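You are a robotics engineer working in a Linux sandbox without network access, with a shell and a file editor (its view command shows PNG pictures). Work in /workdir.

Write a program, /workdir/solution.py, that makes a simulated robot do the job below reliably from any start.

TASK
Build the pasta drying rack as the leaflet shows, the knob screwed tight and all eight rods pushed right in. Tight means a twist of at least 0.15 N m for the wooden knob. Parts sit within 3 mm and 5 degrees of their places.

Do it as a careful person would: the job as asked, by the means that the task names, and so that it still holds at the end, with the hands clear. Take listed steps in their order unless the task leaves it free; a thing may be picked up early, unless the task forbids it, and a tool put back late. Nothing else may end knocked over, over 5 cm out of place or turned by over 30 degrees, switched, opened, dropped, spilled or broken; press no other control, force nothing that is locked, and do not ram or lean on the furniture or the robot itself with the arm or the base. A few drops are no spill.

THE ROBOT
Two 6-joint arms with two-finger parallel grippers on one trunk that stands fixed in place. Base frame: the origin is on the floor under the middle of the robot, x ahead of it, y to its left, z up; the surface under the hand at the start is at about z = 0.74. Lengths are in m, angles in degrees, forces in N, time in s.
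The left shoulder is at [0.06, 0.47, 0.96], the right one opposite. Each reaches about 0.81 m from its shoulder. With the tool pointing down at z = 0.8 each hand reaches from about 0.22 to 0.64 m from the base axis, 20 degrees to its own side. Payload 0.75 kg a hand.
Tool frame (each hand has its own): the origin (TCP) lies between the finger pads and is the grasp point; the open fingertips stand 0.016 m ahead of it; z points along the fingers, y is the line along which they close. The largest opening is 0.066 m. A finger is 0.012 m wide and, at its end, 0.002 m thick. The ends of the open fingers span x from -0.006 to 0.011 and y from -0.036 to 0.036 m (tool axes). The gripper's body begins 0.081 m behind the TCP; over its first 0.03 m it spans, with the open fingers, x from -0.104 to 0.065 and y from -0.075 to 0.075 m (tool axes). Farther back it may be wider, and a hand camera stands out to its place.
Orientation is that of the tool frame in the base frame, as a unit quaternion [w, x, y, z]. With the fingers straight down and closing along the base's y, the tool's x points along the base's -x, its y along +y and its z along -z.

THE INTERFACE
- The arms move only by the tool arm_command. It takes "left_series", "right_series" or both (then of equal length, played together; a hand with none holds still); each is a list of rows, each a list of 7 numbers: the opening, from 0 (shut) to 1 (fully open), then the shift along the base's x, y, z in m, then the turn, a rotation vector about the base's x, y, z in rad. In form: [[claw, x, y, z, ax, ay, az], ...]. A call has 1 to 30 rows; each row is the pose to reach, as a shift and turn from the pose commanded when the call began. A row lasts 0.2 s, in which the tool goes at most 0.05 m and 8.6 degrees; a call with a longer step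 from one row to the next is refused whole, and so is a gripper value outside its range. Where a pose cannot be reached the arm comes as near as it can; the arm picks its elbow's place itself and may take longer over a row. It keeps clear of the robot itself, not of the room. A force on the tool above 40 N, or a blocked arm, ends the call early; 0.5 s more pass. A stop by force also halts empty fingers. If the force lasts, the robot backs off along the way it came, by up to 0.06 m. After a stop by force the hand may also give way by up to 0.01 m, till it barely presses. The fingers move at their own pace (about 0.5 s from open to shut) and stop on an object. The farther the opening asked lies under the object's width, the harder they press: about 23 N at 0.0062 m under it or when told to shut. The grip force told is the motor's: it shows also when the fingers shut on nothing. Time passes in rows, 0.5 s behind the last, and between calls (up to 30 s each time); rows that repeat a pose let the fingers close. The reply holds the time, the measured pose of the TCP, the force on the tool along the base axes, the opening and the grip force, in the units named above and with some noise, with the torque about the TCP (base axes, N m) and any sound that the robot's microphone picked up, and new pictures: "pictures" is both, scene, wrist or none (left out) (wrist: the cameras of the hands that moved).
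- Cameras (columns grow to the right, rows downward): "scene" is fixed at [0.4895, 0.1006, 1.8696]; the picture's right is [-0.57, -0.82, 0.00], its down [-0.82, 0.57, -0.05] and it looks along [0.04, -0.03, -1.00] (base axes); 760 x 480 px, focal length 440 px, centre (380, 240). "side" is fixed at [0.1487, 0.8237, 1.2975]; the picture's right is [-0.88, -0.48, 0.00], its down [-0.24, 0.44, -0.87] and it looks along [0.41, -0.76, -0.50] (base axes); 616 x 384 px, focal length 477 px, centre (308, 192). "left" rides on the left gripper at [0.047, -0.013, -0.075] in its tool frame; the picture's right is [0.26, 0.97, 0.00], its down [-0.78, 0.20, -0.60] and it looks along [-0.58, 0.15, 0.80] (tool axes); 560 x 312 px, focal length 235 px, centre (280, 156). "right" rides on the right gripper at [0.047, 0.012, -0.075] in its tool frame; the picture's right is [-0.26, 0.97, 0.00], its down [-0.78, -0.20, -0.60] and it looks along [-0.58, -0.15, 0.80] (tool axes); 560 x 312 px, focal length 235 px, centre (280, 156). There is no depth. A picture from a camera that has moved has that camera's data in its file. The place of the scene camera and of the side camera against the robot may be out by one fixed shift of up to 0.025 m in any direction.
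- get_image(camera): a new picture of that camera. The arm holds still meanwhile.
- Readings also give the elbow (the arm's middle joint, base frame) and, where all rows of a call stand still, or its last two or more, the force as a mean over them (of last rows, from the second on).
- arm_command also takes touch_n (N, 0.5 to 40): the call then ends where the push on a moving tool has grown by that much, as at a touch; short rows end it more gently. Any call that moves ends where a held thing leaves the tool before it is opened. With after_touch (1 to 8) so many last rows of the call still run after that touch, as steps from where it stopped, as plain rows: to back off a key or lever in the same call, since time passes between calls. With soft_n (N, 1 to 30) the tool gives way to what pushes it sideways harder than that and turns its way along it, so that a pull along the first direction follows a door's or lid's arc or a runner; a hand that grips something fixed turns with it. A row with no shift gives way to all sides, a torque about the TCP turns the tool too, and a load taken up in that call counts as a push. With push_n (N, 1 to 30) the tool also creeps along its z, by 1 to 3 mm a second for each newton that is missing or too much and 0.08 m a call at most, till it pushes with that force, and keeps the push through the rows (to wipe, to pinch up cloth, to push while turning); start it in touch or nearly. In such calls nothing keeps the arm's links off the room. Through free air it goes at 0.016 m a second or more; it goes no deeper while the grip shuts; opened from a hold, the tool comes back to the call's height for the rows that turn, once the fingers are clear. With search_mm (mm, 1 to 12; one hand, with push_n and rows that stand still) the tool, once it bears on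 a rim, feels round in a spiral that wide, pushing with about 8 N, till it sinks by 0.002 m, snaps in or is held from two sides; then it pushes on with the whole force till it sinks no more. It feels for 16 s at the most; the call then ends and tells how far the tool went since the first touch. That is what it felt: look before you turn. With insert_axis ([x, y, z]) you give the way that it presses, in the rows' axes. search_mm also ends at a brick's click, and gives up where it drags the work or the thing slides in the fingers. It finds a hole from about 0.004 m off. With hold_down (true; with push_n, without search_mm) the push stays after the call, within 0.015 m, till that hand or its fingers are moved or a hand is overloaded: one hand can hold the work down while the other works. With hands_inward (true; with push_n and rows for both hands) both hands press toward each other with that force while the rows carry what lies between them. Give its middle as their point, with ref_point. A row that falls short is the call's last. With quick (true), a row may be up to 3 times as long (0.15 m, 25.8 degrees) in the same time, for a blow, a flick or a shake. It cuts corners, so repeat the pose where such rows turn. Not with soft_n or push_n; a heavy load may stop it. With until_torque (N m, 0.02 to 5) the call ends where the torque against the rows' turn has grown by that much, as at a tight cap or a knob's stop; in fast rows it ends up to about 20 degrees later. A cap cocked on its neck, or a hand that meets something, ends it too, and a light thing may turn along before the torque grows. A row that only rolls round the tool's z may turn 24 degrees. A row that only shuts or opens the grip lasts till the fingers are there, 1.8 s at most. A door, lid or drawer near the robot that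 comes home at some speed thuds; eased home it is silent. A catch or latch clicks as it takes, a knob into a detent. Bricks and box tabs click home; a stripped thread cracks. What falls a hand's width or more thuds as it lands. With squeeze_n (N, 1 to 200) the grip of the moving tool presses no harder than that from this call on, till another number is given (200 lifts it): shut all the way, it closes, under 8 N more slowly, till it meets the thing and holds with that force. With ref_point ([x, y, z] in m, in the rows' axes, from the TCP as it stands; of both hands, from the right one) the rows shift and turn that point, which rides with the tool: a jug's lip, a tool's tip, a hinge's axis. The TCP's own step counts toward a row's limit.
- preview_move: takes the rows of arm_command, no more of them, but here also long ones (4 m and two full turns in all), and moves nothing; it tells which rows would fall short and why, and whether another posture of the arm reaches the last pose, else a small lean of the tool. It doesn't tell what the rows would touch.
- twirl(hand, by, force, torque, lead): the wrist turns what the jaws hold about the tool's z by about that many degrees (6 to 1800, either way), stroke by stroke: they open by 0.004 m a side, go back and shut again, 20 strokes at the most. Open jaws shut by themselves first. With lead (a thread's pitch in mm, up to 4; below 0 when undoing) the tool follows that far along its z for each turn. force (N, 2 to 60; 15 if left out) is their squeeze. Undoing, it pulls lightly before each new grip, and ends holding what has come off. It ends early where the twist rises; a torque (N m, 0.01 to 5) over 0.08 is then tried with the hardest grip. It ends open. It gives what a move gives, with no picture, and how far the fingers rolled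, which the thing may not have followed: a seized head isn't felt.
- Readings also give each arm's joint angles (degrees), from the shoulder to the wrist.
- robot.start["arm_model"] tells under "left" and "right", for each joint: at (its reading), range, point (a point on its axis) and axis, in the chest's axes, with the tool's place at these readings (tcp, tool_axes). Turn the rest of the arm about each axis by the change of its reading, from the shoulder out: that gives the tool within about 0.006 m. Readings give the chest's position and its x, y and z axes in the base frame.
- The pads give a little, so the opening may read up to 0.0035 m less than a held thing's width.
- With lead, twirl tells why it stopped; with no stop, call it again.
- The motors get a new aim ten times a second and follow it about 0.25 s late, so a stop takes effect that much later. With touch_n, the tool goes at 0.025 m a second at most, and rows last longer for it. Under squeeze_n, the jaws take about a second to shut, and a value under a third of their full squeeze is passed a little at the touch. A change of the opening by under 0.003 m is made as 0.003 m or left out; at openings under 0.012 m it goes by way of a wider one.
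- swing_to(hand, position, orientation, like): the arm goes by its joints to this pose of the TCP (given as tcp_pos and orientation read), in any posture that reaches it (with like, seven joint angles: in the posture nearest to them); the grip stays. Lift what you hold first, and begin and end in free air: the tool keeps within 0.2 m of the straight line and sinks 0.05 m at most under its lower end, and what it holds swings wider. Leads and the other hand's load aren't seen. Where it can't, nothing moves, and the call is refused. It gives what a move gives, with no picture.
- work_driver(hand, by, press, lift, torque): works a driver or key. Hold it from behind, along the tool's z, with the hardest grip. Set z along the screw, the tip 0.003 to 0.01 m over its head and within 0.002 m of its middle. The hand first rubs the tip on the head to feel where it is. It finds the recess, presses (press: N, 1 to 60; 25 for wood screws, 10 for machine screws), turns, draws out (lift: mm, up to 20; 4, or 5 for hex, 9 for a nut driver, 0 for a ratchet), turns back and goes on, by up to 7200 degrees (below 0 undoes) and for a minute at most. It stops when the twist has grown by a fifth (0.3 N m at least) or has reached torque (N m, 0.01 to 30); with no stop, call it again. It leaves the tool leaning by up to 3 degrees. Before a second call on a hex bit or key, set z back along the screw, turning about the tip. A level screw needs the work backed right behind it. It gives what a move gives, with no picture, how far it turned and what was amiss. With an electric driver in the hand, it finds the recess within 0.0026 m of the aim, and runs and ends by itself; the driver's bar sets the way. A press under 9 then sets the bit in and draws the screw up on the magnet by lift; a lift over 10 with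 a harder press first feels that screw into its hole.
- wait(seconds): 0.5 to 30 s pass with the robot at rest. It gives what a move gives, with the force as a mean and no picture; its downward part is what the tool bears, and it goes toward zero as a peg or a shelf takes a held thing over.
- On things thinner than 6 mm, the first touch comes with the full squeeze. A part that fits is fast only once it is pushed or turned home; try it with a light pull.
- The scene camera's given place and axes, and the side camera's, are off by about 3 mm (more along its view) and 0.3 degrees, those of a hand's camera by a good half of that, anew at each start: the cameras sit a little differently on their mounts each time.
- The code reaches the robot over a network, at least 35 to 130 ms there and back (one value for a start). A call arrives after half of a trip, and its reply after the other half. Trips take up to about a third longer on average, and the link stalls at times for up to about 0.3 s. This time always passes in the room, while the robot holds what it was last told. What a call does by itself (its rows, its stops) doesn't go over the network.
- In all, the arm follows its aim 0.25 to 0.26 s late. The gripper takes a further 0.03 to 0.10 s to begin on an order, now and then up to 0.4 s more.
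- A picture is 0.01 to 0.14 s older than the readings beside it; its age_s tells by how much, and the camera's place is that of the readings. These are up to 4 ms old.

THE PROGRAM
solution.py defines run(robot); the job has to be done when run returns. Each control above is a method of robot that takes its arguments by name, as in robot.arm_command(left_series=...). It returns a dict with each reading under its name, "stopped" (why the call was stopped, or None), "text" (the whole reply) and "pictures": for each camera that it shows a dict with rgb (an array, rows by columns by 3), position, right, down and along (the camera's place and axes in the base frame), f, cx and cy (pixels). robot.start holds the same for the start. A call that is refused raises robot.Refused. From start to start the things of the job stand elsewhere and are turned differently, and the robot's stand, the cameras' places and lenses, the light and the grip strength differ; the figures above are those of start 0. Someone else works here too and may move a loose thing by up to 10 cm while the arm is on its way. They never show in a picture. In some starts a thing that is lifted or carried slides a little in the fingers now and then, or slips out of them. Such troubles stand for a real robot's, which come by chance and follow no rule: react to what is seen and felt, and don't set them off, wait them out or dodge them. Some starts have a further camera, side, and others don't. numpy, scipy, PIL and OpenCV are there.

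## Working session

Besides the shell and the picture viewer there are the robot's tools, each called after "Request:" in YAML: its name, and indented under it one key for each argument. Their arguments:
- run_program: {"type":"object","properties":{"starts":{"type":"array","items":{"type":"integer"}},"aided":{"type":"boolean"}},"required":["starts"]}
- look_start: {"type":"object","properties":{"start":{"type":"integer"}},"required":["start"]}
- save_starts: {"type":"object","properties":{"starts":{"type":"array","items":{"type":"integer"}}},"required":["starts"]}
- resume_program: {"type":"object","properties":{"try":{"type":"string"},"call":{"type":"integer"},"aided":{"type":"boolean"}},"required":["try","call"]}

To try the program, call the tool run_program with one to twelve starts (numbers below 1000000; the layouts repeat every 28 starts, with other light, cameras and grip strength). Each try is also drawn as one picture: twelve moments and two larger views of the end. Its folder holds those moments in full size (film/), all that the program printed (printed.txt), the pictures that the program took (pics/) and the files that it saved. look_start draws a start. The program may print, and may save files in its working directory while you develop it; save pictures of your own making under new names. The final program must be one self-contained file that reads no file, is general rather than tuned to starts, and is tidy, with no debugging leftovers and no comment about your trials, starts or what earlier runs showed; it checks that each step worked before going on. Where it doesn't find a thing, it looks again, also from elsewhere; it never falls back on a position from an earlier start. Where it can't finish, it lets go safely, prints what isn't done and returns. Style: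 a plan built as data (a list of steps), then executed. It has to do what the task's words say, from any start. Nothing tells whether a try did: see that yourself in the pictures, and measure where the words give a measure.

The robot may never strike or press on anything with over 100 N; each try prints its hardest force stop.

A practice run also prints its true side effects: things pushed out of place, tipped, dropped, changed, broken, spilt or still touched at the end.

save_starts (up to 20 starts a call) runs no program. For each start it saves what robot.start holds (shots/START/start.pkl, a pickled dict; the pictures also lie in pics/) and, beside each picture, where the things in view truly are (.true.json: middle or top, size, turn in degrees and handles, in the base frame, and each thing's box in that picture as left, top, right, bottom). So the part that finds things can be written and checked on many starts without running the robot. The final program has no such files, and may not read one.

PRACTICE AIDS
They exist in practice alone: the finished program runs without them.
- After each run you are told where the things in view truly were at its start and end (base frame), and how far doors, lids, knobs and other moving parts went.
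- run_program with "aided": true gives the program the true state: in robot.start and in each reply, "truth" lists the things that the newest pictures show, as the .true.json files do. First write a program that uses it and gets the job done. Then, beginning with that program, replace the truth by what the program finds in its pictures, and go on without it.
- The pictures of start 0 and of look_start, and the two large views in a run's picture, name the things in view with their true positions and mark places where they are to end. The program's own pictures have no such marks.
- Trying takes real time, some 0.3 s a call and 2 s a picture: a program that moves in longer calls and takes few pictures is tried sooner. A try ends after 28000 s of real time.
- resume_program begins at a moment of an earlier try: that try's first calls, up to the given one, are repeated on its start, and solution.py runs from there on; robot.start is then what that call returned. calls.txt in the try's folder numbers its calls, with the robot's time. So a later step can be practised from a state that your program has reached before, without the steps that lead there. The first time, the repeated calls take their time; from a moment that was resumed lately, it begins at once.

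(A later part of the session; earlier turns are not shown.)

```bash
cd /workdir; ls dev/src; wc -l dev/src/*; cat dev/src/65_join.py
```

```text
00_base.py
10_arm.py
20_shapes.py
30_fit.py
35_space.py
40_world.py
45_search.py
50_calibrate.py
55_lookout.py
60_hands.py
65_join.py
70_rack.py
90_run.py
   116 dev/src/00_base.py
   255 dev/src/10_arm.py
   155 dev/src/20_shapes.py
   267 dev/src/30_fit.py
   180 dev/src/35_space.py
   288 dev/src/40_world.py
   138 dev/src/45_search.py
   106 dev/src/50_calibrate.py
   157 dev/src/55_lookout.py
   297 dev/src/60_hands.py
   407 dev/src/65_join.py
   321 dev/src/70_rack.py
     4 dev/src/90_run.py
  2691 total


# ---------------------------------------------------------------- taking things and putting them together

ALIGNED = 0.0008
SEATED = 0.0015
PECKS = np.array([(0, 0), (0.5, 0), (-1.2, 0), (0.8, 0.8), (0.8, -0.8)]) / 1000
SHORTFALLS = {"rod": 0.002, "knob": 0.003}


class Hands:
    """Picking, putting down and joining, each under the cameras' eyes."""

    def __init__(self, world):
        self.world, self.planner, self.lookout = world, Planner(world), Lookout(world)

    def holds(self, arm, thing):
        return 0.68 * WIDTHS[thing.kind] < arm.opening < WIDTHS[thing.kind] + 0.004

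    def take(self, arm, thing, grasp, witnesses=()):
        """Closes the fingers on the thing."""
        world = self.world
        arm.set_opening(open_for(thing))
        if not world.space(arm, [thing]).rate(pick_tools(thing, grasp), 0):
            world.park(world.other(arm))
        beside = [rod for rod in world.all("rod") if thing.kind == "rod" and rod is not thing and not rod.missing
                  and rod.carrier is thing.carrier and norm(rod.pose.p - thing.pose.p) < 0.15]
        for back in (STAND_OFF, 0.028, 0):
            rated = world.space(arm, [thing]).rate(pick_tools(thing, grasp), -0.003)
            if not rated:
                raise Trouble(f"the fingers have no room at the {thing.name}")
            if back == STAND_OFF:
                world.travel(arm, rated[1][0])
            else:
                arm.settle(before(thing, thing.pose @ grasp, back), 0.003 if back else 0.0013, tries=2 if back else 3)
            views = [world.look(arm.name)]
            for rest in world.all("rest"):
                if back == STAND_OFF and thing in world.rods_on(rest):
                    world.see_rest(views[0], rest)
            if world.see(views, [thing], [*beside, *witnesses], (1.5, 4) if back else (0.7,)):
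                if back and thing.kind == "rod" and thing.carrier is None:
                    world.find_ends(views, thing)
            elif back == STAND_OFF:
                thing.missing = thing.carrier is None
                raise Trouble(f"the {thing.name} is not where it was")
        if abs(arm.pose.local((thing.pose @ grasp).p)[1]) > 0.0018:
            arm.settle(thing.pose @ grasp, 0.0013, tries=2)
        arm.set_opening(0)
        note("closed", thing.name, round(arm.opening * 1e3, 1), arm.read("gripper_force"), arm.pose.local((thing.pose @ grasp).p) * 1e3, truth_of(world, thing.name))
        if not self.holds(arm, thing):
            arm.set_opening(open_for(thing))
            raise Trouble(f"the fingers did not close on the {thing.name}")
        thing.hand_over(arm)
        thing.place = squared(thing.kind, thing.place)

    def pick(self, arm, thing, grasp):
        self.take(arm, thing, grasp)
        arm.glide(arm.target.shifted(0.05 * UP), 0.006)
        self.world.see([self.world.look(arm.name)], [thing])

    def let_go(self, arm, thing, carrier=None, seat=None):
        arm.set_opening(open_for(thing))
        thing.hand_over(carrier, seat)
        arm.glide(backed(arm.target, 0.042), 0.008)

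    def put_down(self, arm, thing, near, shunned=(), suits=lambda place: True):
        """Sets the held thing on a free place of the table, one that suits if there is any."""
        ways, others = itertools.tee(self.planner.set_downs(arm, thing, near, shunned))
        way = next((way for way in ways if suits(way[1])), None) or next(others, None)
        if way is None:
            raise Trouble(f"there is no place to put the {thing.name} down")
        joint, seat, chain = way
        note("put down", thing.name, seat.p, round(seat.lean / DEG), truth_of(self.world, thing.name))
        self.world.travel(arm, chain[0])
        arm.glide(joint.tool(seat, thing.place.inv(), 0.002), 0.005)
        arm.press(arm.target, -3 * UP)
        self.let_go(arm, thing)
        thing.place, thing.tumbled = seat, thing.tumbled or bool(seat.lean > 0.1)
        if thing.tumbled and thing.kind in SMALL_PARTS:
            thing.missing = not self.lookout.scrutinise(thing)
            if thing.missing:
                raise Trouble(f"the {thing.name} did not stay where it was put")

    def pull(self, arm, thing, tools, ways):
        """Moves the hooked fingers through the poses, but no farther than the thing comes along."""
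        _, down, pull = HOOKING[thing.kind]
        arm.press(arm.target, -down * UP)
        for tool, way in zip(tools, ways):
            arm.press(tool, pull * way - down * UP, 0.005)
            lag = arm.pose.p - arm.target.p
            note("dragged", tool.p, lag * 1e3, truth_of(self.world, thing.name))
            if norm(lag) > 0.028 or lag[2] < -0.007:
                break

    def drag(self, thing, points, arm, first):
        """Slides a thing through the points, with the shut fingertips in its hole."""
        world, least = self.world, 0.75 if thing.kind == "foot" else 0.5
        world.park(world.other(arm))
        arm.set_opening(FULL_OPENING)
        world.travel(arm, first)
        seen = world.see([world.look(arm.name)], [thing], wides=(2, 5))
        if not seen or level_distance(thing.pose.p, points[0]) > 0.015:
            thing.missing = True
            raise Trouble(f"the {thing.name} is not where it was")
        tools = hook_tools(arm, thing, [thing.pose.p, *points[1:]]) or hook_tools(arm, thing, points)
        arm.set_opening(0)
        arm.settle(tools[0].shifted(0.018 * UP), 0.001, -UP)
        try:
            arm.press(tools[0])
            if world.see([world.look(arm.name)], [thing], wides=(2,), least=least):
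                self.pull(arm, thing, tools[1:], unit(np.diff(points, axis=0)))
        finally:
            thing.place = Pose(arm.pose((0, 0, 0.019)) * (1, 1, 0) + thing.pose.p[2] * UP, thing.pose.R)
            arm.press(arm.pose)
            arm.glide(before(thing, arm.pose, 0.07))
            arm.set_opening(FULL_OPENING)
        thing.missing = not world.see([world.look(arm.name)], [thing], wides=(5, 15), least=least)
        if thing.missing:
            raise Trouble(f"the {thing.name} did not come along")

    def draw_near(self, thing):
        """Slides a hub that is too far off to be gripped to where it can be."""
        world, planner, pose = self.world, self.planner, thing.pose
        others = bulk_of(other for other in world.things.values() if other is not thing)
        room, angles = min(0.018, clearance(bulk_of([thing]), others) - 0.003), (0, 20, -20, 40, -40, 60, -60)
        for length, angle, arm in itertools.product((0.06, 0.09, 0.13), angles, world.arms.values()):
            way = rz(angle * DEG) @ unit((arm.chain.shoulder - pose.p) * (1, 1, 0))
            points = np.linspace(pose.p, pose.p + length * way, 4)
            swept = [box for point in points[1:] for box in placed(Pose(point, pose.R), thing.shape.bulk)]
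            how = clearance(swept, others) > room and planner.drag(thing, points)
            if how and planner.grasp_at(thing, Pose(points[-1], pose.R), None, [arm], 3.0):
                return self.drag(thing, points, *how)
        raise Trouble(f"the {thing.name} is out of reach")

    def shift(self, thing, near, shunned=(), suits=lambda place: True, arms=()):
        """Moves a loose thing to another place on the table, with one of the arms if they can."""
        free = self.world.free_arms()
        choice = self.planner.grasp(thing, None, [arm for arm in free if arm in arms], 12.0)
        choice = choice or self.planner.grasp(thing, None, free)
        if choice:
            self.pick(choice[1], thing, choice[2])
            self.put_down(choice[1], thing, near, shunned, suits)
        elif thing.kind in HOOKING:
            self.draw_near(thing)
        else:
            thing.missing = True
            raise Trouble(f"the {thing.name} is out of reach")

    def watch(self, arm, thing, joint, wides=(1.0, 4.0), earlier=()):
        """Updates the thing and its joint from both hands' cameras; gives the views if both were seen."""
        world = self.world
        for old in (earlier, ()):
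            views = [world.look(each.name) for each in (arm, world.other(arm))]
            if world.see([*views, *old], [thing], joint.witnesses, wides, witnessed=True):
                return views
        return []

    def post_hands(self, arm, joint, shown, postures, former_eye=None):
        """Sends the arm to the last of its postures, and the other hand to where it sees the joint and each
        (shape, pose, spot) while the arm is in the first."""
        world, watcher, witness = self.world, self.world.other(arm), joint.witnesses[0]
        watcher.set_opening(FULL_OPENING)
        shown = [*shown, (witness.shape, witness.pose, joint.opening)]
        for _ in range(2):
            q = self.planner.vantage(watcher, joint, shown, postures + [arm.aim], former_eye)
            if q is None:
                world.park(watcher)
            else:
                world.travel(watcher, q)
            posted = watcher.aim
            world.travel(arm, postures[-1])
            if watcher.aim is posted:
                break

    def present(self, arm, thing, joint, former_eye=None):
        """Brings the held thing near its joint, and the other hand to watch; gives its seat."""
        world, grasp = self.world, thing.place.inv()
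        seated = self.planner.seat(world.space(arm, [thing], open_for(thing), other_at=[]), joint, grasp, least=-0.003)
        if not seated:
            self.put_down(arm, thing, thing.pose.p)
            raise Trouble(f"the {thing.name} has to be held in another way")
        _, seat, chain = seated
        near = joint.tool(seat, grasp, joint.depth + 0.004)
        spots = [joint.opening] + [joint.opening - ROD_LENGTH * joint.inward] * joint.level
        shown = [(thing.shape, near @ thing.place, spot) for spot in spots]
        self.post_hands(arm, joint, shown, [arm.solve(near), *chain[::-1]], former_eye)
        return seat

    def align(self, arm, thing, joint, seat, offset, earlier):
        """Brings the held thing's tip to just before the mouth; gives the joint as it will lie under the push."""
        for look in range(4):
            was = joint.opening
            views = self.watch(arm, thing, joint, (1, 4, 9), earlier)
            if not views:
                raise Trouble(f"the {thing.name} and its place are not both to be seen")
            if not joint.level and level_distance(was, joint.opening) > 0.02:
                raise Trouble(f"the {joint.carrier.name} has been moved")
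            if joint.level and look == 0:
                self.world.find_ends(views, thing)
                earlier = earlier + views[:1]
            course = joint.course(offset)
            short, aside, slant = course.misfit(thing, seat)
            note("misfit", round((short - course.depth) * 1e3, 1), round(aside * 1e3, 1), round(slant / DEG, 1), round(joint.misfit(thing, seat)[0] * 1e3), truth_of(self.world, thing.name), truth_of(self.world, "post"))
            aligned = short < course.depth + 0.008 and aside < ALIGNED * (1 + look / 4) and slant < 1.2 * DEG
            if aligned or joint.level and joint.contains(thing, seat):
                break
            gap = 0.004 if aside < 0.009 and slant < 6 * DEG else 0.02
            tool = course.tool(seat, thing.place.inv(), course.depth + gap)
            arm.settle(tool, ALIGNED, course.inward, thing.place(joint.tip(seat)), 3)
        return course

    def lower(self, arm, thing, joint, seat, radius):
        """Lowers the thing a little way in, feeling round if it bears on the rim; tells whether it went in."""
        reach = min(joint.depth, 0.008)
        aim = joint.tool(seat, thing.place.inv(), joint.depth - reach)
        arm.press(aim, pace=0.002)
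        for step in range(1, 7):
            short, aside, slant = joint.misfit(thing, seat)
            note("enter", step, True, round((short - joint.depth) * 1e3, 1), round(aside * 1e3, 1), round(slant / DEG, 1), truth_of(self.world, thing.name))
            if short < joint.depth - reach / 2 and aside < 0.004:
                arm.press(aim, -4 * UP)
                seen = self.watch(arm, thing, joint, (2.0, 5.0))
                short, aside, slant = joint.misfit(thing, seat)
                note("entered", bool(seen), round((short - joint.depth) * 1e3, 1), round(aside * 1e3, 1), round(slant / DEG, 1), truth_of(self.world, thing.name))
                return bool(seen) and short < joint.depth - reach / 2 and slant < (4 + self.planner.whim) * DEG
            if aside > 0.002 + radius:
                break
            side = radius * (step > 1) * rz(step * 2.4)[:, 0]
            arm.press(aim.swung(joint.opening, (2, -2, 0)[step % 3] * DEG * UP).shifted(side), -3 * UP, 0.002)
        return False

    def press_down(self, arm, thing, joint, seat):
        """Pushes the entered thing down to the end of its way."""
        home = joint.tool(seat, thing.place.inv())
        arm.press(home)
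        for force, twist in ((5, 0), (9, 1.5), (13, -1.5)):
            arm.press(home.swung(joint.opening, twist * DEG * UP), -force * UP)
            note("pushed", force, np.array(joint.misfit(thing, seat)) * (1e3, 1e3, 1 / DEG), truth_of(self.world, thing.name))
            if joint.misfit(thing, seat)[0] < SEATED or thing.kind == "knob":
                break
        arm.press(arm.pose)

    def draw_back(self, arm, thing, seat, course, gap):
        """Takes the held thing's tip back to that far before the mouth."""
        arm.press(arm.target.shifted((course.misfit(thing, seat)[0] - course.depth - gap) * course.inward))

    def feed(self, arm, rod, joint, seat, course):
        """Pushes the rod's tip past the mouth, never so far that the foot tips much; tells whether it went in."""
        rod.entered, short, aside = True, joint.depth - 0.005, np.zeros(3)
        for _ in range(3):
            arm.press(course.tool(seat, rod.place.inv(), short).shifted(aside), pace=0.002)
            if not self.watch(arm, rod, joint, (2.0, 4.0)):
                break
            miss = rod.pose(joint.tip(seat)) - joint.opening
            note("enter", _ + 0, True, round(-miss @ joint.inward * 1e3, 1), round(norm(np.cross(miss, joint.inward)) * 1e3, 1), round(miss[2] * 1e3, 1), round(joint.beyond(course) * 1e3, 1), truth_of(self.world, rod.name), truth_of(self.world, "post"))
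            if norm(np.cross(miss, joint.inward)) > 0.006:
                break
            if miss @ joint.inward > 0.003:
                return True
            if miss @ joint.inward < -0.001 and joint.beyond(course) > 0:
                rod.place = rod.place.shifted(-(miss @ joint.inward) * joint.inward @ arm.pose.R)
                break
            aside = aside - miss + joint.inward * (miss @ joint.inward)
            short -= np.clip(0.004 - joint.beyond(course), 0, 0.004)
        self.draw_back(arm, rod, seat, course, 0.0)
        seen = self.watch(arm, rod, joint, (2.0, 6.0))
        note("eased", bool(seen), np.array(joint.misfit(rod, seat)) * (1e3, 1e3, 1 / DEG), truth_of(self.world, rod.name), truth_of(self.world, "post"))
        return bool(seen) and joint.contains(rod, seat)

    def push_in(self, arm, rod, joint, seat, course, upright):
        """Pushes the rod to the bottom of its hole and eases the post back upright; tells whether it was in."""
        rod.entered, beyond, across = True, 0.002, np.cross(UP, course.inward)
        for pitch in (0, 1.5, -1.5, 0):
            tool = course.tool(seat, rod.place.inv(), -beyond)
            arm.press(tool.swung(course.carrier.pose(joint.mouth), pitch * DEG * across), pace=0.002)
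            self.watch(arm, rod, joint, (2.0, 4.0))
            note("pushed", np.array(joint.misfit(rod, seat)) * (1e3, 1e3, 1 / DEG), round(joint.beyond(course) * 1e3, 1), truth_of(self.world, rod.name), truth_of(self.world, "post"))
            if joint.misfit(rod, seat)[0] < 0.0008 and joint.beyond(course) > -0.001:
                break
            beyond += np.clip(0.002 - joint.beyond(course), 0, 0.004)
        if joint.misfit(rod, seat)[0] > 0.008:
            return False
        hub = upright.towards(course.carrier.pose, 0.45)
        arm.press((hub @ seat @ rod.place.inv()).swung(hub(joint.mouth), -DEG * across), pace=0.0015)
        return True

    def push_home(self, arm, thing, joint, seat, course, upright):
        if joint.level:
            return self.push_in(arm, thing, joint, seat, course, upright)
        self.press_down(arm, thing, joint, seat)
        return True

    def release(self, arm, thing, joint, seat):
        self.let_go(arm, thing, joint.carrier, seat)
        thing.place = seat

    def insert(self, arm, thing, joint):
        """Puts the held thing in; the post, and whatever does not go in at once, is watched from two sides in turn."""
        seat, earlier = self.present(arm, thing, joint), []
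        for peck in PECKS:
            if peck.any() or thing.kind == "post":
                earlier = [self.world.look(self.world.other(arm).name)]
                seat = self.present(arm, thing, joint, earlier[0].camera.p)
            course = self.align(arm, thing, joint, seat, peck * (1 + self.planner.whim) + (0.0005, 0), earlier)
            upright, inside = joint.carrier.pose, False
            with contextlib.suppress(Trouble):
                if joint.level:
                    inside = self.feed(arm, thing, joint, seat, course)
                else:
                    inside = self.lower(arm, thing, joint, seat, 0.001 + norm(peck))
                inside = inside and self.push_home(arm, thing, joint, seat, course, upright)
            if inside or not self.holds(arm, thing):
                return self.release(arm, thing, joint, seat)
            self.draw_back(arm, thing, seat, course, 0.022)
            thing.entered = False
        raise Trouble(f"the {thing.name} does not go in")

    def measure(self, thing, joint, arm, allowed):
        """How far a joined thing is short of home, or None if it is not there, and whether that is clear to see.

        Unless it is seen to be within the allowed shortfall, it is looked at again from elsewhere.
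        """
        world, views, short, clear = self.world, [], None, False
        for watcher in [None] + sorted(world.arms.values(), key=lambda each: norm(each.chain.shoulder - thing.pose.p)):
            if watcher:
                arm = world.other(watcher)
                world.park(arm)
                spot = thing.pose.p - joint.inward * ROD_LENGTH / 2 if joint.level else joint.opening
                self.post_hands(arm, joint, [(thing.shape, thing.pose, spot)], [arm.aim])
            new = [world.look(each.name) for each in ([watcher] if watcher else [arm, world.other(arm)])]
            if world.see(new + views, [thing], joint.witnesses, (2.0, 6.0), witnessed=True):
                views = new + views
                clear = not joint.level or world.gauge(new, thing) or world.gauge(views, thing)
                short = joint.misfit(thing, thing.seat)[0]
                note("shortfall", thing.name, np.array(joint.misfit(thing, thing.seat)) * (1e3, 1e3, 1 / DEG), clear, truth_of(self.world, thing.name), truth_of(self.world, joint.carrier.name))
                if clear and short < allowed:
                    break
        return short, clear

    def regrip(self, thing, joint):
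        """Takes hold of a joined thing again; gives the arm."""
        arms, joint = self.world.arms.values(), copy.copy(joint)
        joint.seats = [thing.seat]
        choice = self.planner.grasp(thing, joint, arms, 8.0) or self.planner.grasp(thing, None, arms)
        if not choice:
            raise Trouble(f"the {thing.name} cannot be reached in its place")
        _, arm, grasp = choice
        chain = self.world.space(arm, [thing], open_for(thing), other_at=[]).rate(pick_tools(thing, grasp), -0.003)[1]
        arm.set_opening(open_for(thing))
        self.post_hands(arm, joint, [(thing.shape, thing.pose, joint.opening)], chain[::-1])
        self.take(arm, thing, grasp, joint.witnesses)
        return arm

    def take_out(self, rod, joint, suits):
        """Draws a rod out of its hub and lays it down."""
        seat, arm = rod.seat, self.regrip(rod, joint)
        self.draw_back(arm, rod, seat, joint, 0.024)
        self.put_down(arm, rod, joint.opening - 0.3 * joint.inward, suits=suits)

    def reseat(self, thing, joint):
        """Pushes a joined thing home; gives the arm that did it."""
        seat, arm = thing.seat, self.regrip(thing, joint)
        try:
            self.push_home(arm, thing, joint, seat, joint.course(), joint.carrier.pose)
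        finally:
            self.release(arm, thing, joint, seat)
        return arm

    def confirm(self, thing, joint, arm):
        """Makes sure that the joined thing is there and home."""
        for pushes in range(3):
            doubts = pushes + self.planner.whim
            allowed = SHORTFALLS.get(thing.kind, SEATED) + 0.0004 * min(doubts, 3)
            short, clear = self.measure(thing, joint, arm, allowed)
            if short is None or short > joint.depth - 0.001:
                thing.lose()
                raise Trouble(f"the {thing.name} is not in its place")
            if short < allowed and (clear or doubts):
                return
            arm = self.reseat(thing, joint)
        raise Trouble(f"the {thing.name} does not go right home")

    def fetch(self, things, joint, arms):
        """Picks up one of the things in a grasp that suits the joint, after moving it to a better place if need be."""
        planner, both_arms, long = self.planner, self.world.arms.values(), things[0].kind in ("post", "rod")
        for limit in np.array([9.0, 16.0, 30.0, 30.0, 30.0][long:]) + 2 * planner.whim:
            for thing in things:
                choice = planner.grasp(thing, joint, arms, 5.0) or planner.grasp(thing, joint, both_arms, limit)
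                if choice:
                    note("fetch", thing.name, round(float(choice[0]), 1), choice[1].name, choice[2].p * 1e3, round(180 - (thing.pose @ choice[2]).lean / DEG))
                    self.pick(choice[1], thing, choice[2])
                    return thing
            thing = things[planner.random.integers(min(len(things), 2))]
            if limit >= 30 or not long:
                note("shift", thing.name)
                self.shift(thing, joint.carrier.pose.p * (1, 0.5, 0) + (0.12, 0, TABLE),
                           suits=lambda place: planner.grasp_at(thing, place, joint, arms, 16.0), arms=arms)
        raise Trouble(f"the {thing.name} cannot be held in a way that suits its place")

    def join(self, things, joint, arms):
        """Puts one of the things into the joint, or goes on with one that is held or there."""
        thing = next((thing for thing in things if thing.carrier is not None), None) or self.fetch(things, joint, arms)
        arm = thing.arm
        if arm:
            checkpoint(self.world, thing.name + " picked")
            self.insert(arm, thing, joint)
        self.confirm(thing, joint, arm or self.world.nearest_arm(thing.pose.p))
```

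```bash
cd /workdir; cat dev/src/00_base.py dev/src/60_hands.py
```

```text
import contextlib
import copy
import functools
import itertools

import cv2
import numpy as np
from scipy.spatial.transform import Rotation

DEG = np.pi / 180
EX, EY, UP = np.eye(3)
HANDS = ("left", "right")


class Trouble(Exception):
    """A step did not work."""


# ---------------------------------------------------------------- geometry

def rx(a):
    c, s = np.cos(a), np.sin(a)
    return np.array([[1, 0, 0], [0, c, -s], [0, s, c]])


def ry(a):
    c, s = np.cos(a), np.sin(a)
    return np.array([[c, 0, s], [0, 1, 0], [-s, 0, c]])


def rz(a):
    c, s = np.cos(a), np.sin(a)
    return np.array([[c, -s, 0], [s, c, 0], [0, 0, 1]])


def norm(v):
    return float(np.linalg.norm(v))


def unit(v):
    v = np.asarray(v, float)
    return v / np.maximum(np.linalg.norm(v, axis=-1, keepdims=True), 1e-12)


def turn(vector):
    return cv2.Rodrigues(np.asarray(vector, float))[0]


def rotvec(rot):
    return Rotation.from_matrix(rot).as_rotvec()


def wrap(angle, period=2 * np.pi):
    return (angle + period / 2) % period - period / 2


def heading(v):
    return float(np.arctan2(v[1], v[0]))


def level_distance(a, b):
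    return norm((a - b)[:2])


def skew(v):
    return np.array([[0, -v[2], v[1]], [v[2], 0, -v[0]], [-v[1], v[0], 0]])


class Pose:
    """A place p and axes R."""

    def __init__(self, p=(0, 0, 0), R=None):
        self.p = np.array(p, float)
        self.R = np.eye(3) if R is None else np.array(R, float)

    def __matmul__(self, other):
        return Pose(self.p + self.R @ other.p, self.R @ other.R)

    def __call__(self, points):
        return np.asarray(points, float) @ self.R.T + self.p

    def local(self, points):
        return (np.asarray(points, float) - self.p) @ self.R

    def inv(self):
        return Pose(-self.p @ self.R, self.R.T)

    def shifted(self, shift):
        return Pose(self.p + shift, self.R)

    def swung(self, pivot, vector):
        """Turned about the pivot by the rotation vector."""
        return Pose(pivot + turn(vector) @ (self.p - pivot), turn(vector) @ self.R)

    def nudged(self, step):
        """Shifted and turned along its own axes."""
        return self @ Pose(step[:3], turn(step[3:]))

    def step_to(self, other):
        return np.r_[self.local(other.p), rotvec(self.R.T @ other.R)]

    def towards(self, other, share):
        return self.nudged(self.step_to(other) * share)

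    @property
    def yaw(self):
        return heading(self.R[:, 0])

    @property
    def lean(self):
        return float(np.arccos(np.clip(self.R[2, 2], -1, 1)))


def tool_axes(azimuth, tilt, roll=0.0):
    """Fingers tilted from straight down towards the azimuth; roll 0 has the camera below."""
    return rz(azimuth) @ ry(np.pi - tilt) @ rz(roll)


# ---------------------------------------------------------------- choosing grasps and postures

HUBS = ("pale hub", "dark hub")
WIDTHS = {"post": 2 * POST_HALF, "pale hub": 2 * HUB_HALF, "dark hub": 2 * HUB_HALF, "spacer": 2 * SPACER_HALF,
          "knob": 0.032, "rod": 2 * ROD_RADIUS}
GRIP_POINTS = {"post": (0.08, 0.115, 0.148), "pale hub": (HUB_HEIGHT / 2,), "dark hub": (HUB_HEIGHT / 2,),
               "spacer": (SPACER_HEIGHT / 2,), "knob": (0.0195,), "rod": (-0.025, 0.0, 0.025)}
STRETCHES = {"post": [(0, 0, 0), (3, 9, 0), (3, -9, 0), (6, 18, 0), (6, -18, 0)],
             "spacer": [(0, 0, 0), (3, 15, 0), (3, -15, 0)], "knob": [(0, 0, 0), (1, 0, 0.004), (3, 0, 0.007)],
             **dict.fromkeys(HUBS, [(0, 0, 0), (1, 0, 0.011), (3, 0, 0.021)])}
HOOKING = {"foot": (FOOT_HEIGHT - 0.009, 10, 13), **dict.fromkeys(HUBS, (HUB_HEIGHT - 0.006, 4, 3))}
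STAND_OFF = 0.055
POST_LEAN = 1.9 * DEG


def open_for(thing):
    return min(FULL_OPENING, WIDTHS[thing.kind] + (0.02 if thing.kind == "rod" else 0.035))


def backed(tool, distance):
    return tool.shifted(-distance * tool.R[:, 2])


def grasps(thing, anyhow=False):
    """Poses of the tool, in the thing's axes, that close the fingers level on it, each with a cost.

    With 'anyhow' they only serve to move it: steep ones are preferred, and a small part may be taken by its ends.
    """
    pose, axis, ends = thing.pose, thing.pose.R[:, 2], anyhow and thing.kind in ("spacer", "knob")
    if thing.kind in ("rod", "knob"):
        step = 15 if ends or abs(axis[2]) > 0.9 else 180
        across = [rz(heading(axis) + angle * DEG)[:, 1] for angle in range(0, 360, step)]
    else:
        across = [side * line for side in (1, -1) for line in pose.R.T[:2 + ends] if abs(line[2]) < 0.5]
    tilts = [tilt for tilt in range(-90, 91, 5) if tilt % 10 == 0 or 30 < abs(tilt) < 60]
    heights, stretches = GRIP_POINTS[thing.kind], STRETCHES.get(thing.kind, [(0, 0, 0)])
    if thing.kind == "spacer" and abs(axis[2]) < 0.7 and not anyhow:
        heights = heights[0] + np.array([-0.006, 0.006])
    if thing.kind == "rod" and anyhow:
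        heights, stretches = (0.0, -0.04, 0.04, -0.07, 0.07), [(0, 0, 0), (4, 30, 0), (4, -30, 0)]
    for square_on, height, tilt, (cost, twist, short) in itertools.product(across, heights, tilts, stretches):
        y = rz(twist * DEG) @ square_on
        ahead = unit(np.cross(y, UP))
        z = ahead * np.sin(tilt * DEG) - UP * np.cos(tilt * DEG)
        z = unit(z - y * (y @ z))
        pinch = pose((0, 0, height)) - short * np.sign(tilt) * ahead
        tool = backed(Pose(pinch, np.c_[np.cross(y, z), y, z]), GRIP_DEPTH)
        floor = TABLE + (0.0075 if thing.kind == "rod" and pose.p[2] > TABLE + 0.013 else 0.0035)
        lowest = tool([(x, 0, 0.02) for x in (-0.006, 0.006)] + [(x, 0, 0.008) for x in (-0.012, 0.012)])[:, 2].min()
        grasp = pose.inv() @ tool.shifted(max(0, floor - lowest) * UP)
        cost += 8 * abs(square_on @ axis) + anyhow * ((tilt / 25) ** 2 + (thing.kind == "rod") * 40 * abs(height))
        if thing.kind in SMALL_PARTS or clearance(HAND_BODY, placed(grasp.inv(), thing.shape.bulk)) > 0.008:
            yield cost, grasp


def squared(kind, place):
    """A thing's place in the tool once the closing fingers have centred it and turned it flat against them."""
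    y = place.R[1]
    if kind in ("rod", "knob"):
        flat = unit(y * (1, 1, 0)) if abs(y[2]) < 0.35 else y
    else:
        flat = np.sign(y) * (np.abs(y) == np.abs(y).max())
    centre = place.local(GRIP_DEPTH * UP)[2] * UP
    R = place.R @ turn(np.cross(flat, y))
    return Pose(place(centre) * (1, 0, 1) - R @ centre, R)


def before(thing, tool, distance):
    """The tool that far from the thing on its way there, which is a steep way for what lies on the table."""
    away = -tool.R[:, 2]
    if thing.pose.p[2] < TABLE + 0.025:
        away = unit(away * (1, 1, 0) + UP * max(away[2], 1.7 * norm(away[:2])))
    return tool.shifted(distance * away)


def pick_tools(thing, grasp):
    """The tool's poses before, at and after the pick."""
    tool = thing.pose @ grasp
    return [before(thing, tool, STAND_OFF), tool] + [tool.shifted(0.05 * UP)] * (thing.carrier is None)


def hook_tools(arm, thing, points):
    """The steepest poses with the shut fingertips in the thing's hole while the thing is at the points; or None.

    The fingertips go well into the foot's socket only from corner to corner.
    """
    tools, first = [], heading(points[0] - arm.chain.shoulder)
    corner = first + wrap(thing.pose.yaw + 45 * DEG - first, np.pi / 2)
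    for point in points:
        azimuth = heading(point - arm.chain.shoulder)
        for tilt in np.arange(0, 56, 2) * DEG:
            R = tool_axes(azimuth, tilt, (azimuth - corner) * (thing.kind == "foot"))
            tip = tool_axes(azimuth, tilt) @ (0.007 * np.sin(tilt), 0, 0.021)
            tool = Pose(point + HOOKING[thing.kind][0] * UP - tip, R)
            q = arm.posture(tool)
            if q is not None and abs(q[3]) < 1 and q[2] > 42 * DEG and q[1] < 67 * DEG:
                tools.append(tool)
                break
        else:
            return None
    return tools


class Joint:
    """Where a thing goes: its possible seats on a carrier, the mouth, the way in and how far it goes."""

    def __init__(self, carrier, seats, mouth, way, depth, tilt=None, witnesses=()):
        self.carrier, self.seats, self.depth, self.tilt = carrier, seats, depth, tilt
        self.mouth, self.way = np.array(mouth, float), np.array(way, float)
        self.witnesses = list(witnesses) or [carrier]
        self.level = bool(abs(self.inward[2]) < 0.5)

    @property
    def inward(self):
        return self.carrier.pose.R @ self.way

    @property
    def opening(self):
        return self.carrier.pose(self.mouth)

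    def beyond(self, course):
        """How far the carrier has been pushed past where the course has it."""
        return (self.carrier.pose.p - course.carrier.pose.p) @ course.inward

    def tool(self, seat, grasp, short=0.0):
        """The tool's pose when the thing is that far short of its seat."""
        return (self.carrier.pose @ seat @ grasp).shifted(-short * self.inward)

    def tools(self, seat, grasp):
        home = self.tool(seat, grasp)
        return [self.tool(seat, grasp, self.depth + 0.024), home, backed(home, 0.04)]

    def tip(self, seat):
        """The point of the thing that goes in first, in its own axes."""
        return seat.local(self.mouth + self.depth * self.way)

    def misfit(self, thing, seat):
        """How far the thing is short of its seat, how far its tip is off to the side, and its slant."""
        wanted = self.carrier.pose @ seat
        miss = thing.pose(self.tip(seat)) - wanted(self.tip(seat))
        slant = rotvec(thing.pose.R @ wanted.R.T)
        if thing.kind in ("rod", "knob"):
            slant = np.cross(thing.pose.R[:, 2], wanted.R[:, 2])
        return -miss @ self.inward, norm(np.cross(miss, self.inward)), norm(slant)

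    def contains(self, thing, seat):
        short, aside, _ = self.misfit(thing, seat)
        return short < self.depth - 0.005 and aside < 0.007

    def course(self, offset=(0, 0)):
        """The joint as it lies under the push, aimed up and aside by the offset; a level push leans the post."""
        if not self.level:
            return self
        hub, post, way = self.carrier.pose, self.carrier.carrier.pose, unit(self.inward * (1, 1, 0))
        corner = np.abs(way @ post.R[:, :2]).sum()
        lean = (corner * POST_LEAN - way @ post.R[:, 2]) * np.cross(UP, way)
        leaned = hub.swung(post.p + corner * POST_HALF * way, lean).shifted(np.dot(offset, [UP, np.cross(UP, way)]))
        give = (leaned(self.mouth) - hub(self.mouth)) @ way
        mouth = self.mouth - give * self.way
        return Joint(Thing(self.carrier.name, leaned), self.seats, mouth, self.way, self.depth + give)

    def dislike(self, tool):
        """How badly the hand's own camera sees the joint."""
        if self.level:
            x, _, z = tool.local(self.carrier.pose(self.mouth + self.depth * self.way))
            return min(3.0, ((np.arctan2(0.047 - x, z + 0.075) - 45 * DEG) / (20 * DEG)) ** 2)
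        return 0.0 if self.tilt is None else ((np.arctan2(-tool.R[2, 0], -tool.R[2, 2]) - self.tilt) / (25 * DEG)) ** 2

    def bad_side(self, eye, other_eye, former_eye):
        """How badly the joint is seen from the eye, if it is perhaps seen from another and was from a former one."""
        cost = ((np.arcsin(unit(self.opening - eye) @ self.inward) - 20 * DEG) / (22 * DEG)) ** 2
        for second, weight, power in ((other_eye, 5, 2), (former_eye, 12, 4)):
            if second is not None:
                cost += weight * np.dot(*unit(np.cross([eye, second] - self.opening, self.inward))) ** power
        return cost


class Planner:
    """Chooses how to hold things and from where to watch; 'whim' varies the choice after a mishap."""

    def __init__(self, world):
        self.world, self.whim, self.random = world, 0.0, np.random.default_rng(2)

    def chance(self):
        return self.whim * self.random.random()

    def seat(self, space, joint, grasp, limit=40.0, least=0.0015):
        """The cheapest (cost, seat, joint angles) for a thing held like this; or None."""
        best = None
        for seat in joint.seats:
            tools = joint.tools(seat, grasp)
            dislike = joint.dislike(tools[1]) + self.chance()
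            rated = dislike < limit and space.rate(tools, least, limit - dislike)
            if rated:
                limit = rated[0] + dislike
                best = limit, seat, rated[1]
        return best

    def grasp(self, thing, joint, arms, limit=25.0):
        """The cheapest (cost, arm, grasp) that suits the pick and, if one is given, the joint; or None."""
        best, least = None, 0.0015 - 0.001 * self.whim
        choices = list(grasps(thing, joint is None and thing.tumbled and thing.carrier is None))
        for arm in arms:
            space = self.world.space(arm, [thing], open_for(thing), other_at=[])
            picks = [(cost, space.rate(pick_tools(thing, grasp), least, limit - cost), grasp)
                     for cost, grasp in choices]
            picks = [(cost + rated[0] + self.chance(), grasp) for cost, rated, grasp in picks if rated]
            for cost, grasp in sorted(picks, key=lambda pick: pick[0]):
                held = squared(thing.kind, grasp.inv()).inv()
                seated = cost < limit and (self.seat(space, joint, held, (limit - cost) / 2) if joint else [0.0])
                if seated:
                    limit = cost + 2 * seated[0]
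                    best = limit, arm, grasp
        return best

    def grasp_at(self, thing, place, *conditions):
        """The cheapest grasp if the thing lay at the place."""
        was = thing.carrier, thing.place
        thing.carrier, thing.place = None, place
        choice = self.grasp(thing, *conditions)
        thing.carrier, thing.place = was
        return choice

    def drag(self, thing, points, ignore=()):
        """The arm that can slide the thing through the points, and its joint angles above the first; or None."""
        for arm in sorted(self.world.free_arms(), key=lambda arm: norm(points[-1] - arm.chain.shoulder)):
            tools = hook_tools(arm, thing, points)
            if tools:
                tools = [before(thing, tools[0], 0.07), *tools, before(thing, tools[-1], 0.07)]
                rated = self.world.space(arm, [thing, *ignore], 0.0, other_at=[]).rate(tools, 0.004)
                if rated:
                    return arm, rated[1][0]
        return None

    def vantage(self, watcher, joint, shown, other_at, former_eye):
        """Joint angles from which the watcher's camera sees each (shape, pose, spot) round that spot; or None."""
        world, point, other = self.world, np.mean([spot for *_, spot in shown], 0), self.world.other(watcher)
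        space, view = world.space(watcher, opening=FULL_OPENING, other_at=other_at), world.look(watcher.name)
        solids = arm_boxes(other, other_at[0], other.opening) + [
            box for thing in world.things.values() if not thing.arm for box in placed(thing.pose, thing.shape.solids)]
        mount, choices = world.mounts[watcher.name], []
        other_eye = other.tool(other_at[0])(world.mounts[other.name].p) if world.held(other) else None
        for azimuth, tilt, roll, distance, aim in itertools.product(range(-90, 91, 18), range(0, 76, 15), (0, 50, -50),
                                                                    (0.06, 0.1, 0.15, 0.21), (0.46, 0.25)):
            R = tool_axes(heading(point - watcher.chain.shoulder) + azimuth * DEG, tilt * DEG, roll * DEG)
            tool = Pose(point - R @ (mount.p[0] - aim * (distance - mount.p[2]), 0, distance), R)
            cost = joint.bad_side(tool(mount.p), other_eye, former_eye) + (distance / 0.12) ** 2 + (roll / 100) ** 2
            cost += 8 * np.sum(~view.shows(view.project([spot for *_, spot in shown], tool @ mount)))
            choices.append((cost + self.chance(), tool))
        best, limit = None, 30.0
        for cost, tool in sorted(choices, key=lambda choice: choice[0]):
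            rated = cost < limit and space.rate([tool], 0.02, limit - cost)
            if rated:
                eye = tool @ mount
                losses = []  # dev
                for shape, pose, spot in shown:
                    points = pose(shape.outline(pose.local(eye.p), 0.02)[0])
                    points = points[np.linalg.norm(points - spot, axis=1) < 0.05]
                    lost = hidden(eye.p, points, solids) | ~view.shows(view.project(points, eye))
                    cost += 6 * (lost.mean() if len(points) else 1)
                    losses.append(round(float(lost.mean()), 1) if len(points) else 1)  # dev
                if cost + rated[0] < limit:
                    best, limit = rated[1][0], cost + rated[0]
                    info = losses, other_eye is not None and round(np.arccos(np.dot(*unit(np.cross([eye.p, other_eye] - joint.opening, joint.inward)))) / DEG), round(np.arcsin(unit(joint.opening - eye.p) @ joint.inward) / DEG), round(norm(joint.opening - eye.p) * 1e3), round(rated[0], 1), former_eye is not None and round(np.arccos(np.dot(*unit(np.cross([eye.p, former_eye] - joint.opening, joint.inward)))) / DEG)  # dev
        note("vantage", watcher.name, round(float(limit), 1), best is not None and info)
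        return best

    def free_places(self, thing, resting, near, shunned):
        """Places on the table with room round them for the thing to lie so, the nearest to the point first."""
        world = self.world
        others = [other for other in world.things.values() if other is not thing and not other.arm]
        boxes = [*shunned, *FURNITURE[1:], *bulk_of(others)]
        low, high = sorted(rest.pose.p[1] for rest in world.all("rest"))
        places = [Pose((x, y, TABLE), rz(self.random.uniform(-np.pi, np.pi))) @ resting
                  for x in np.arange(0.28, 0.66, 0.025) for y in np.arange(low - 0.15, high + 0.15, 0.025)]
        places = [place for place in places if clearance(placed(place, thing.shape.bulk), boxes) > 0.055]
        slots = [rest.pose @ at for rest in world.all("rest") for at in ON_REST if thing.kind == "rod"]
        slots = [slot for slot in slots if all(norm(rod.pose.p - slot.p) > 0.03 for rod in world.all("rod"))]
        return slots + sorted(places, key=lambda place: norm(place.p - near))

    def set_downs(self, arm, thing, near, shunned):
        """Ways (joint, seat, joint angles) to set the held thing on the table, the most upright and nearest first."""
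        space, grasp = self.world.space(arm, [thing], open_for(thing), other_at=[]), thing.place.inv()
        for resting in restings(thing.kind):
            count = 0
            for place in self.free_places(thing, resting, near, shunned):
                seats = [Pose(place.p, rz(angle * DEG) @ place.R) @ flip for flip in symmetries(thing.kind)
                         for angle in ([0] if resting.lean else [0, 45])]
                for drop in (0.0, 0.004, 0.009) if count < 25 else ():
                    joint = Joint(Thing("foot", Pose(drop * UP)), seats, place.p, -UP, 0.01)
                    seated = self.seat(space, joint, grasp, 6 + 4 * self.whim, 0.0005)
                    if seated:
                        count += 1
                        yield joint, *seated[1:]
                        break
```

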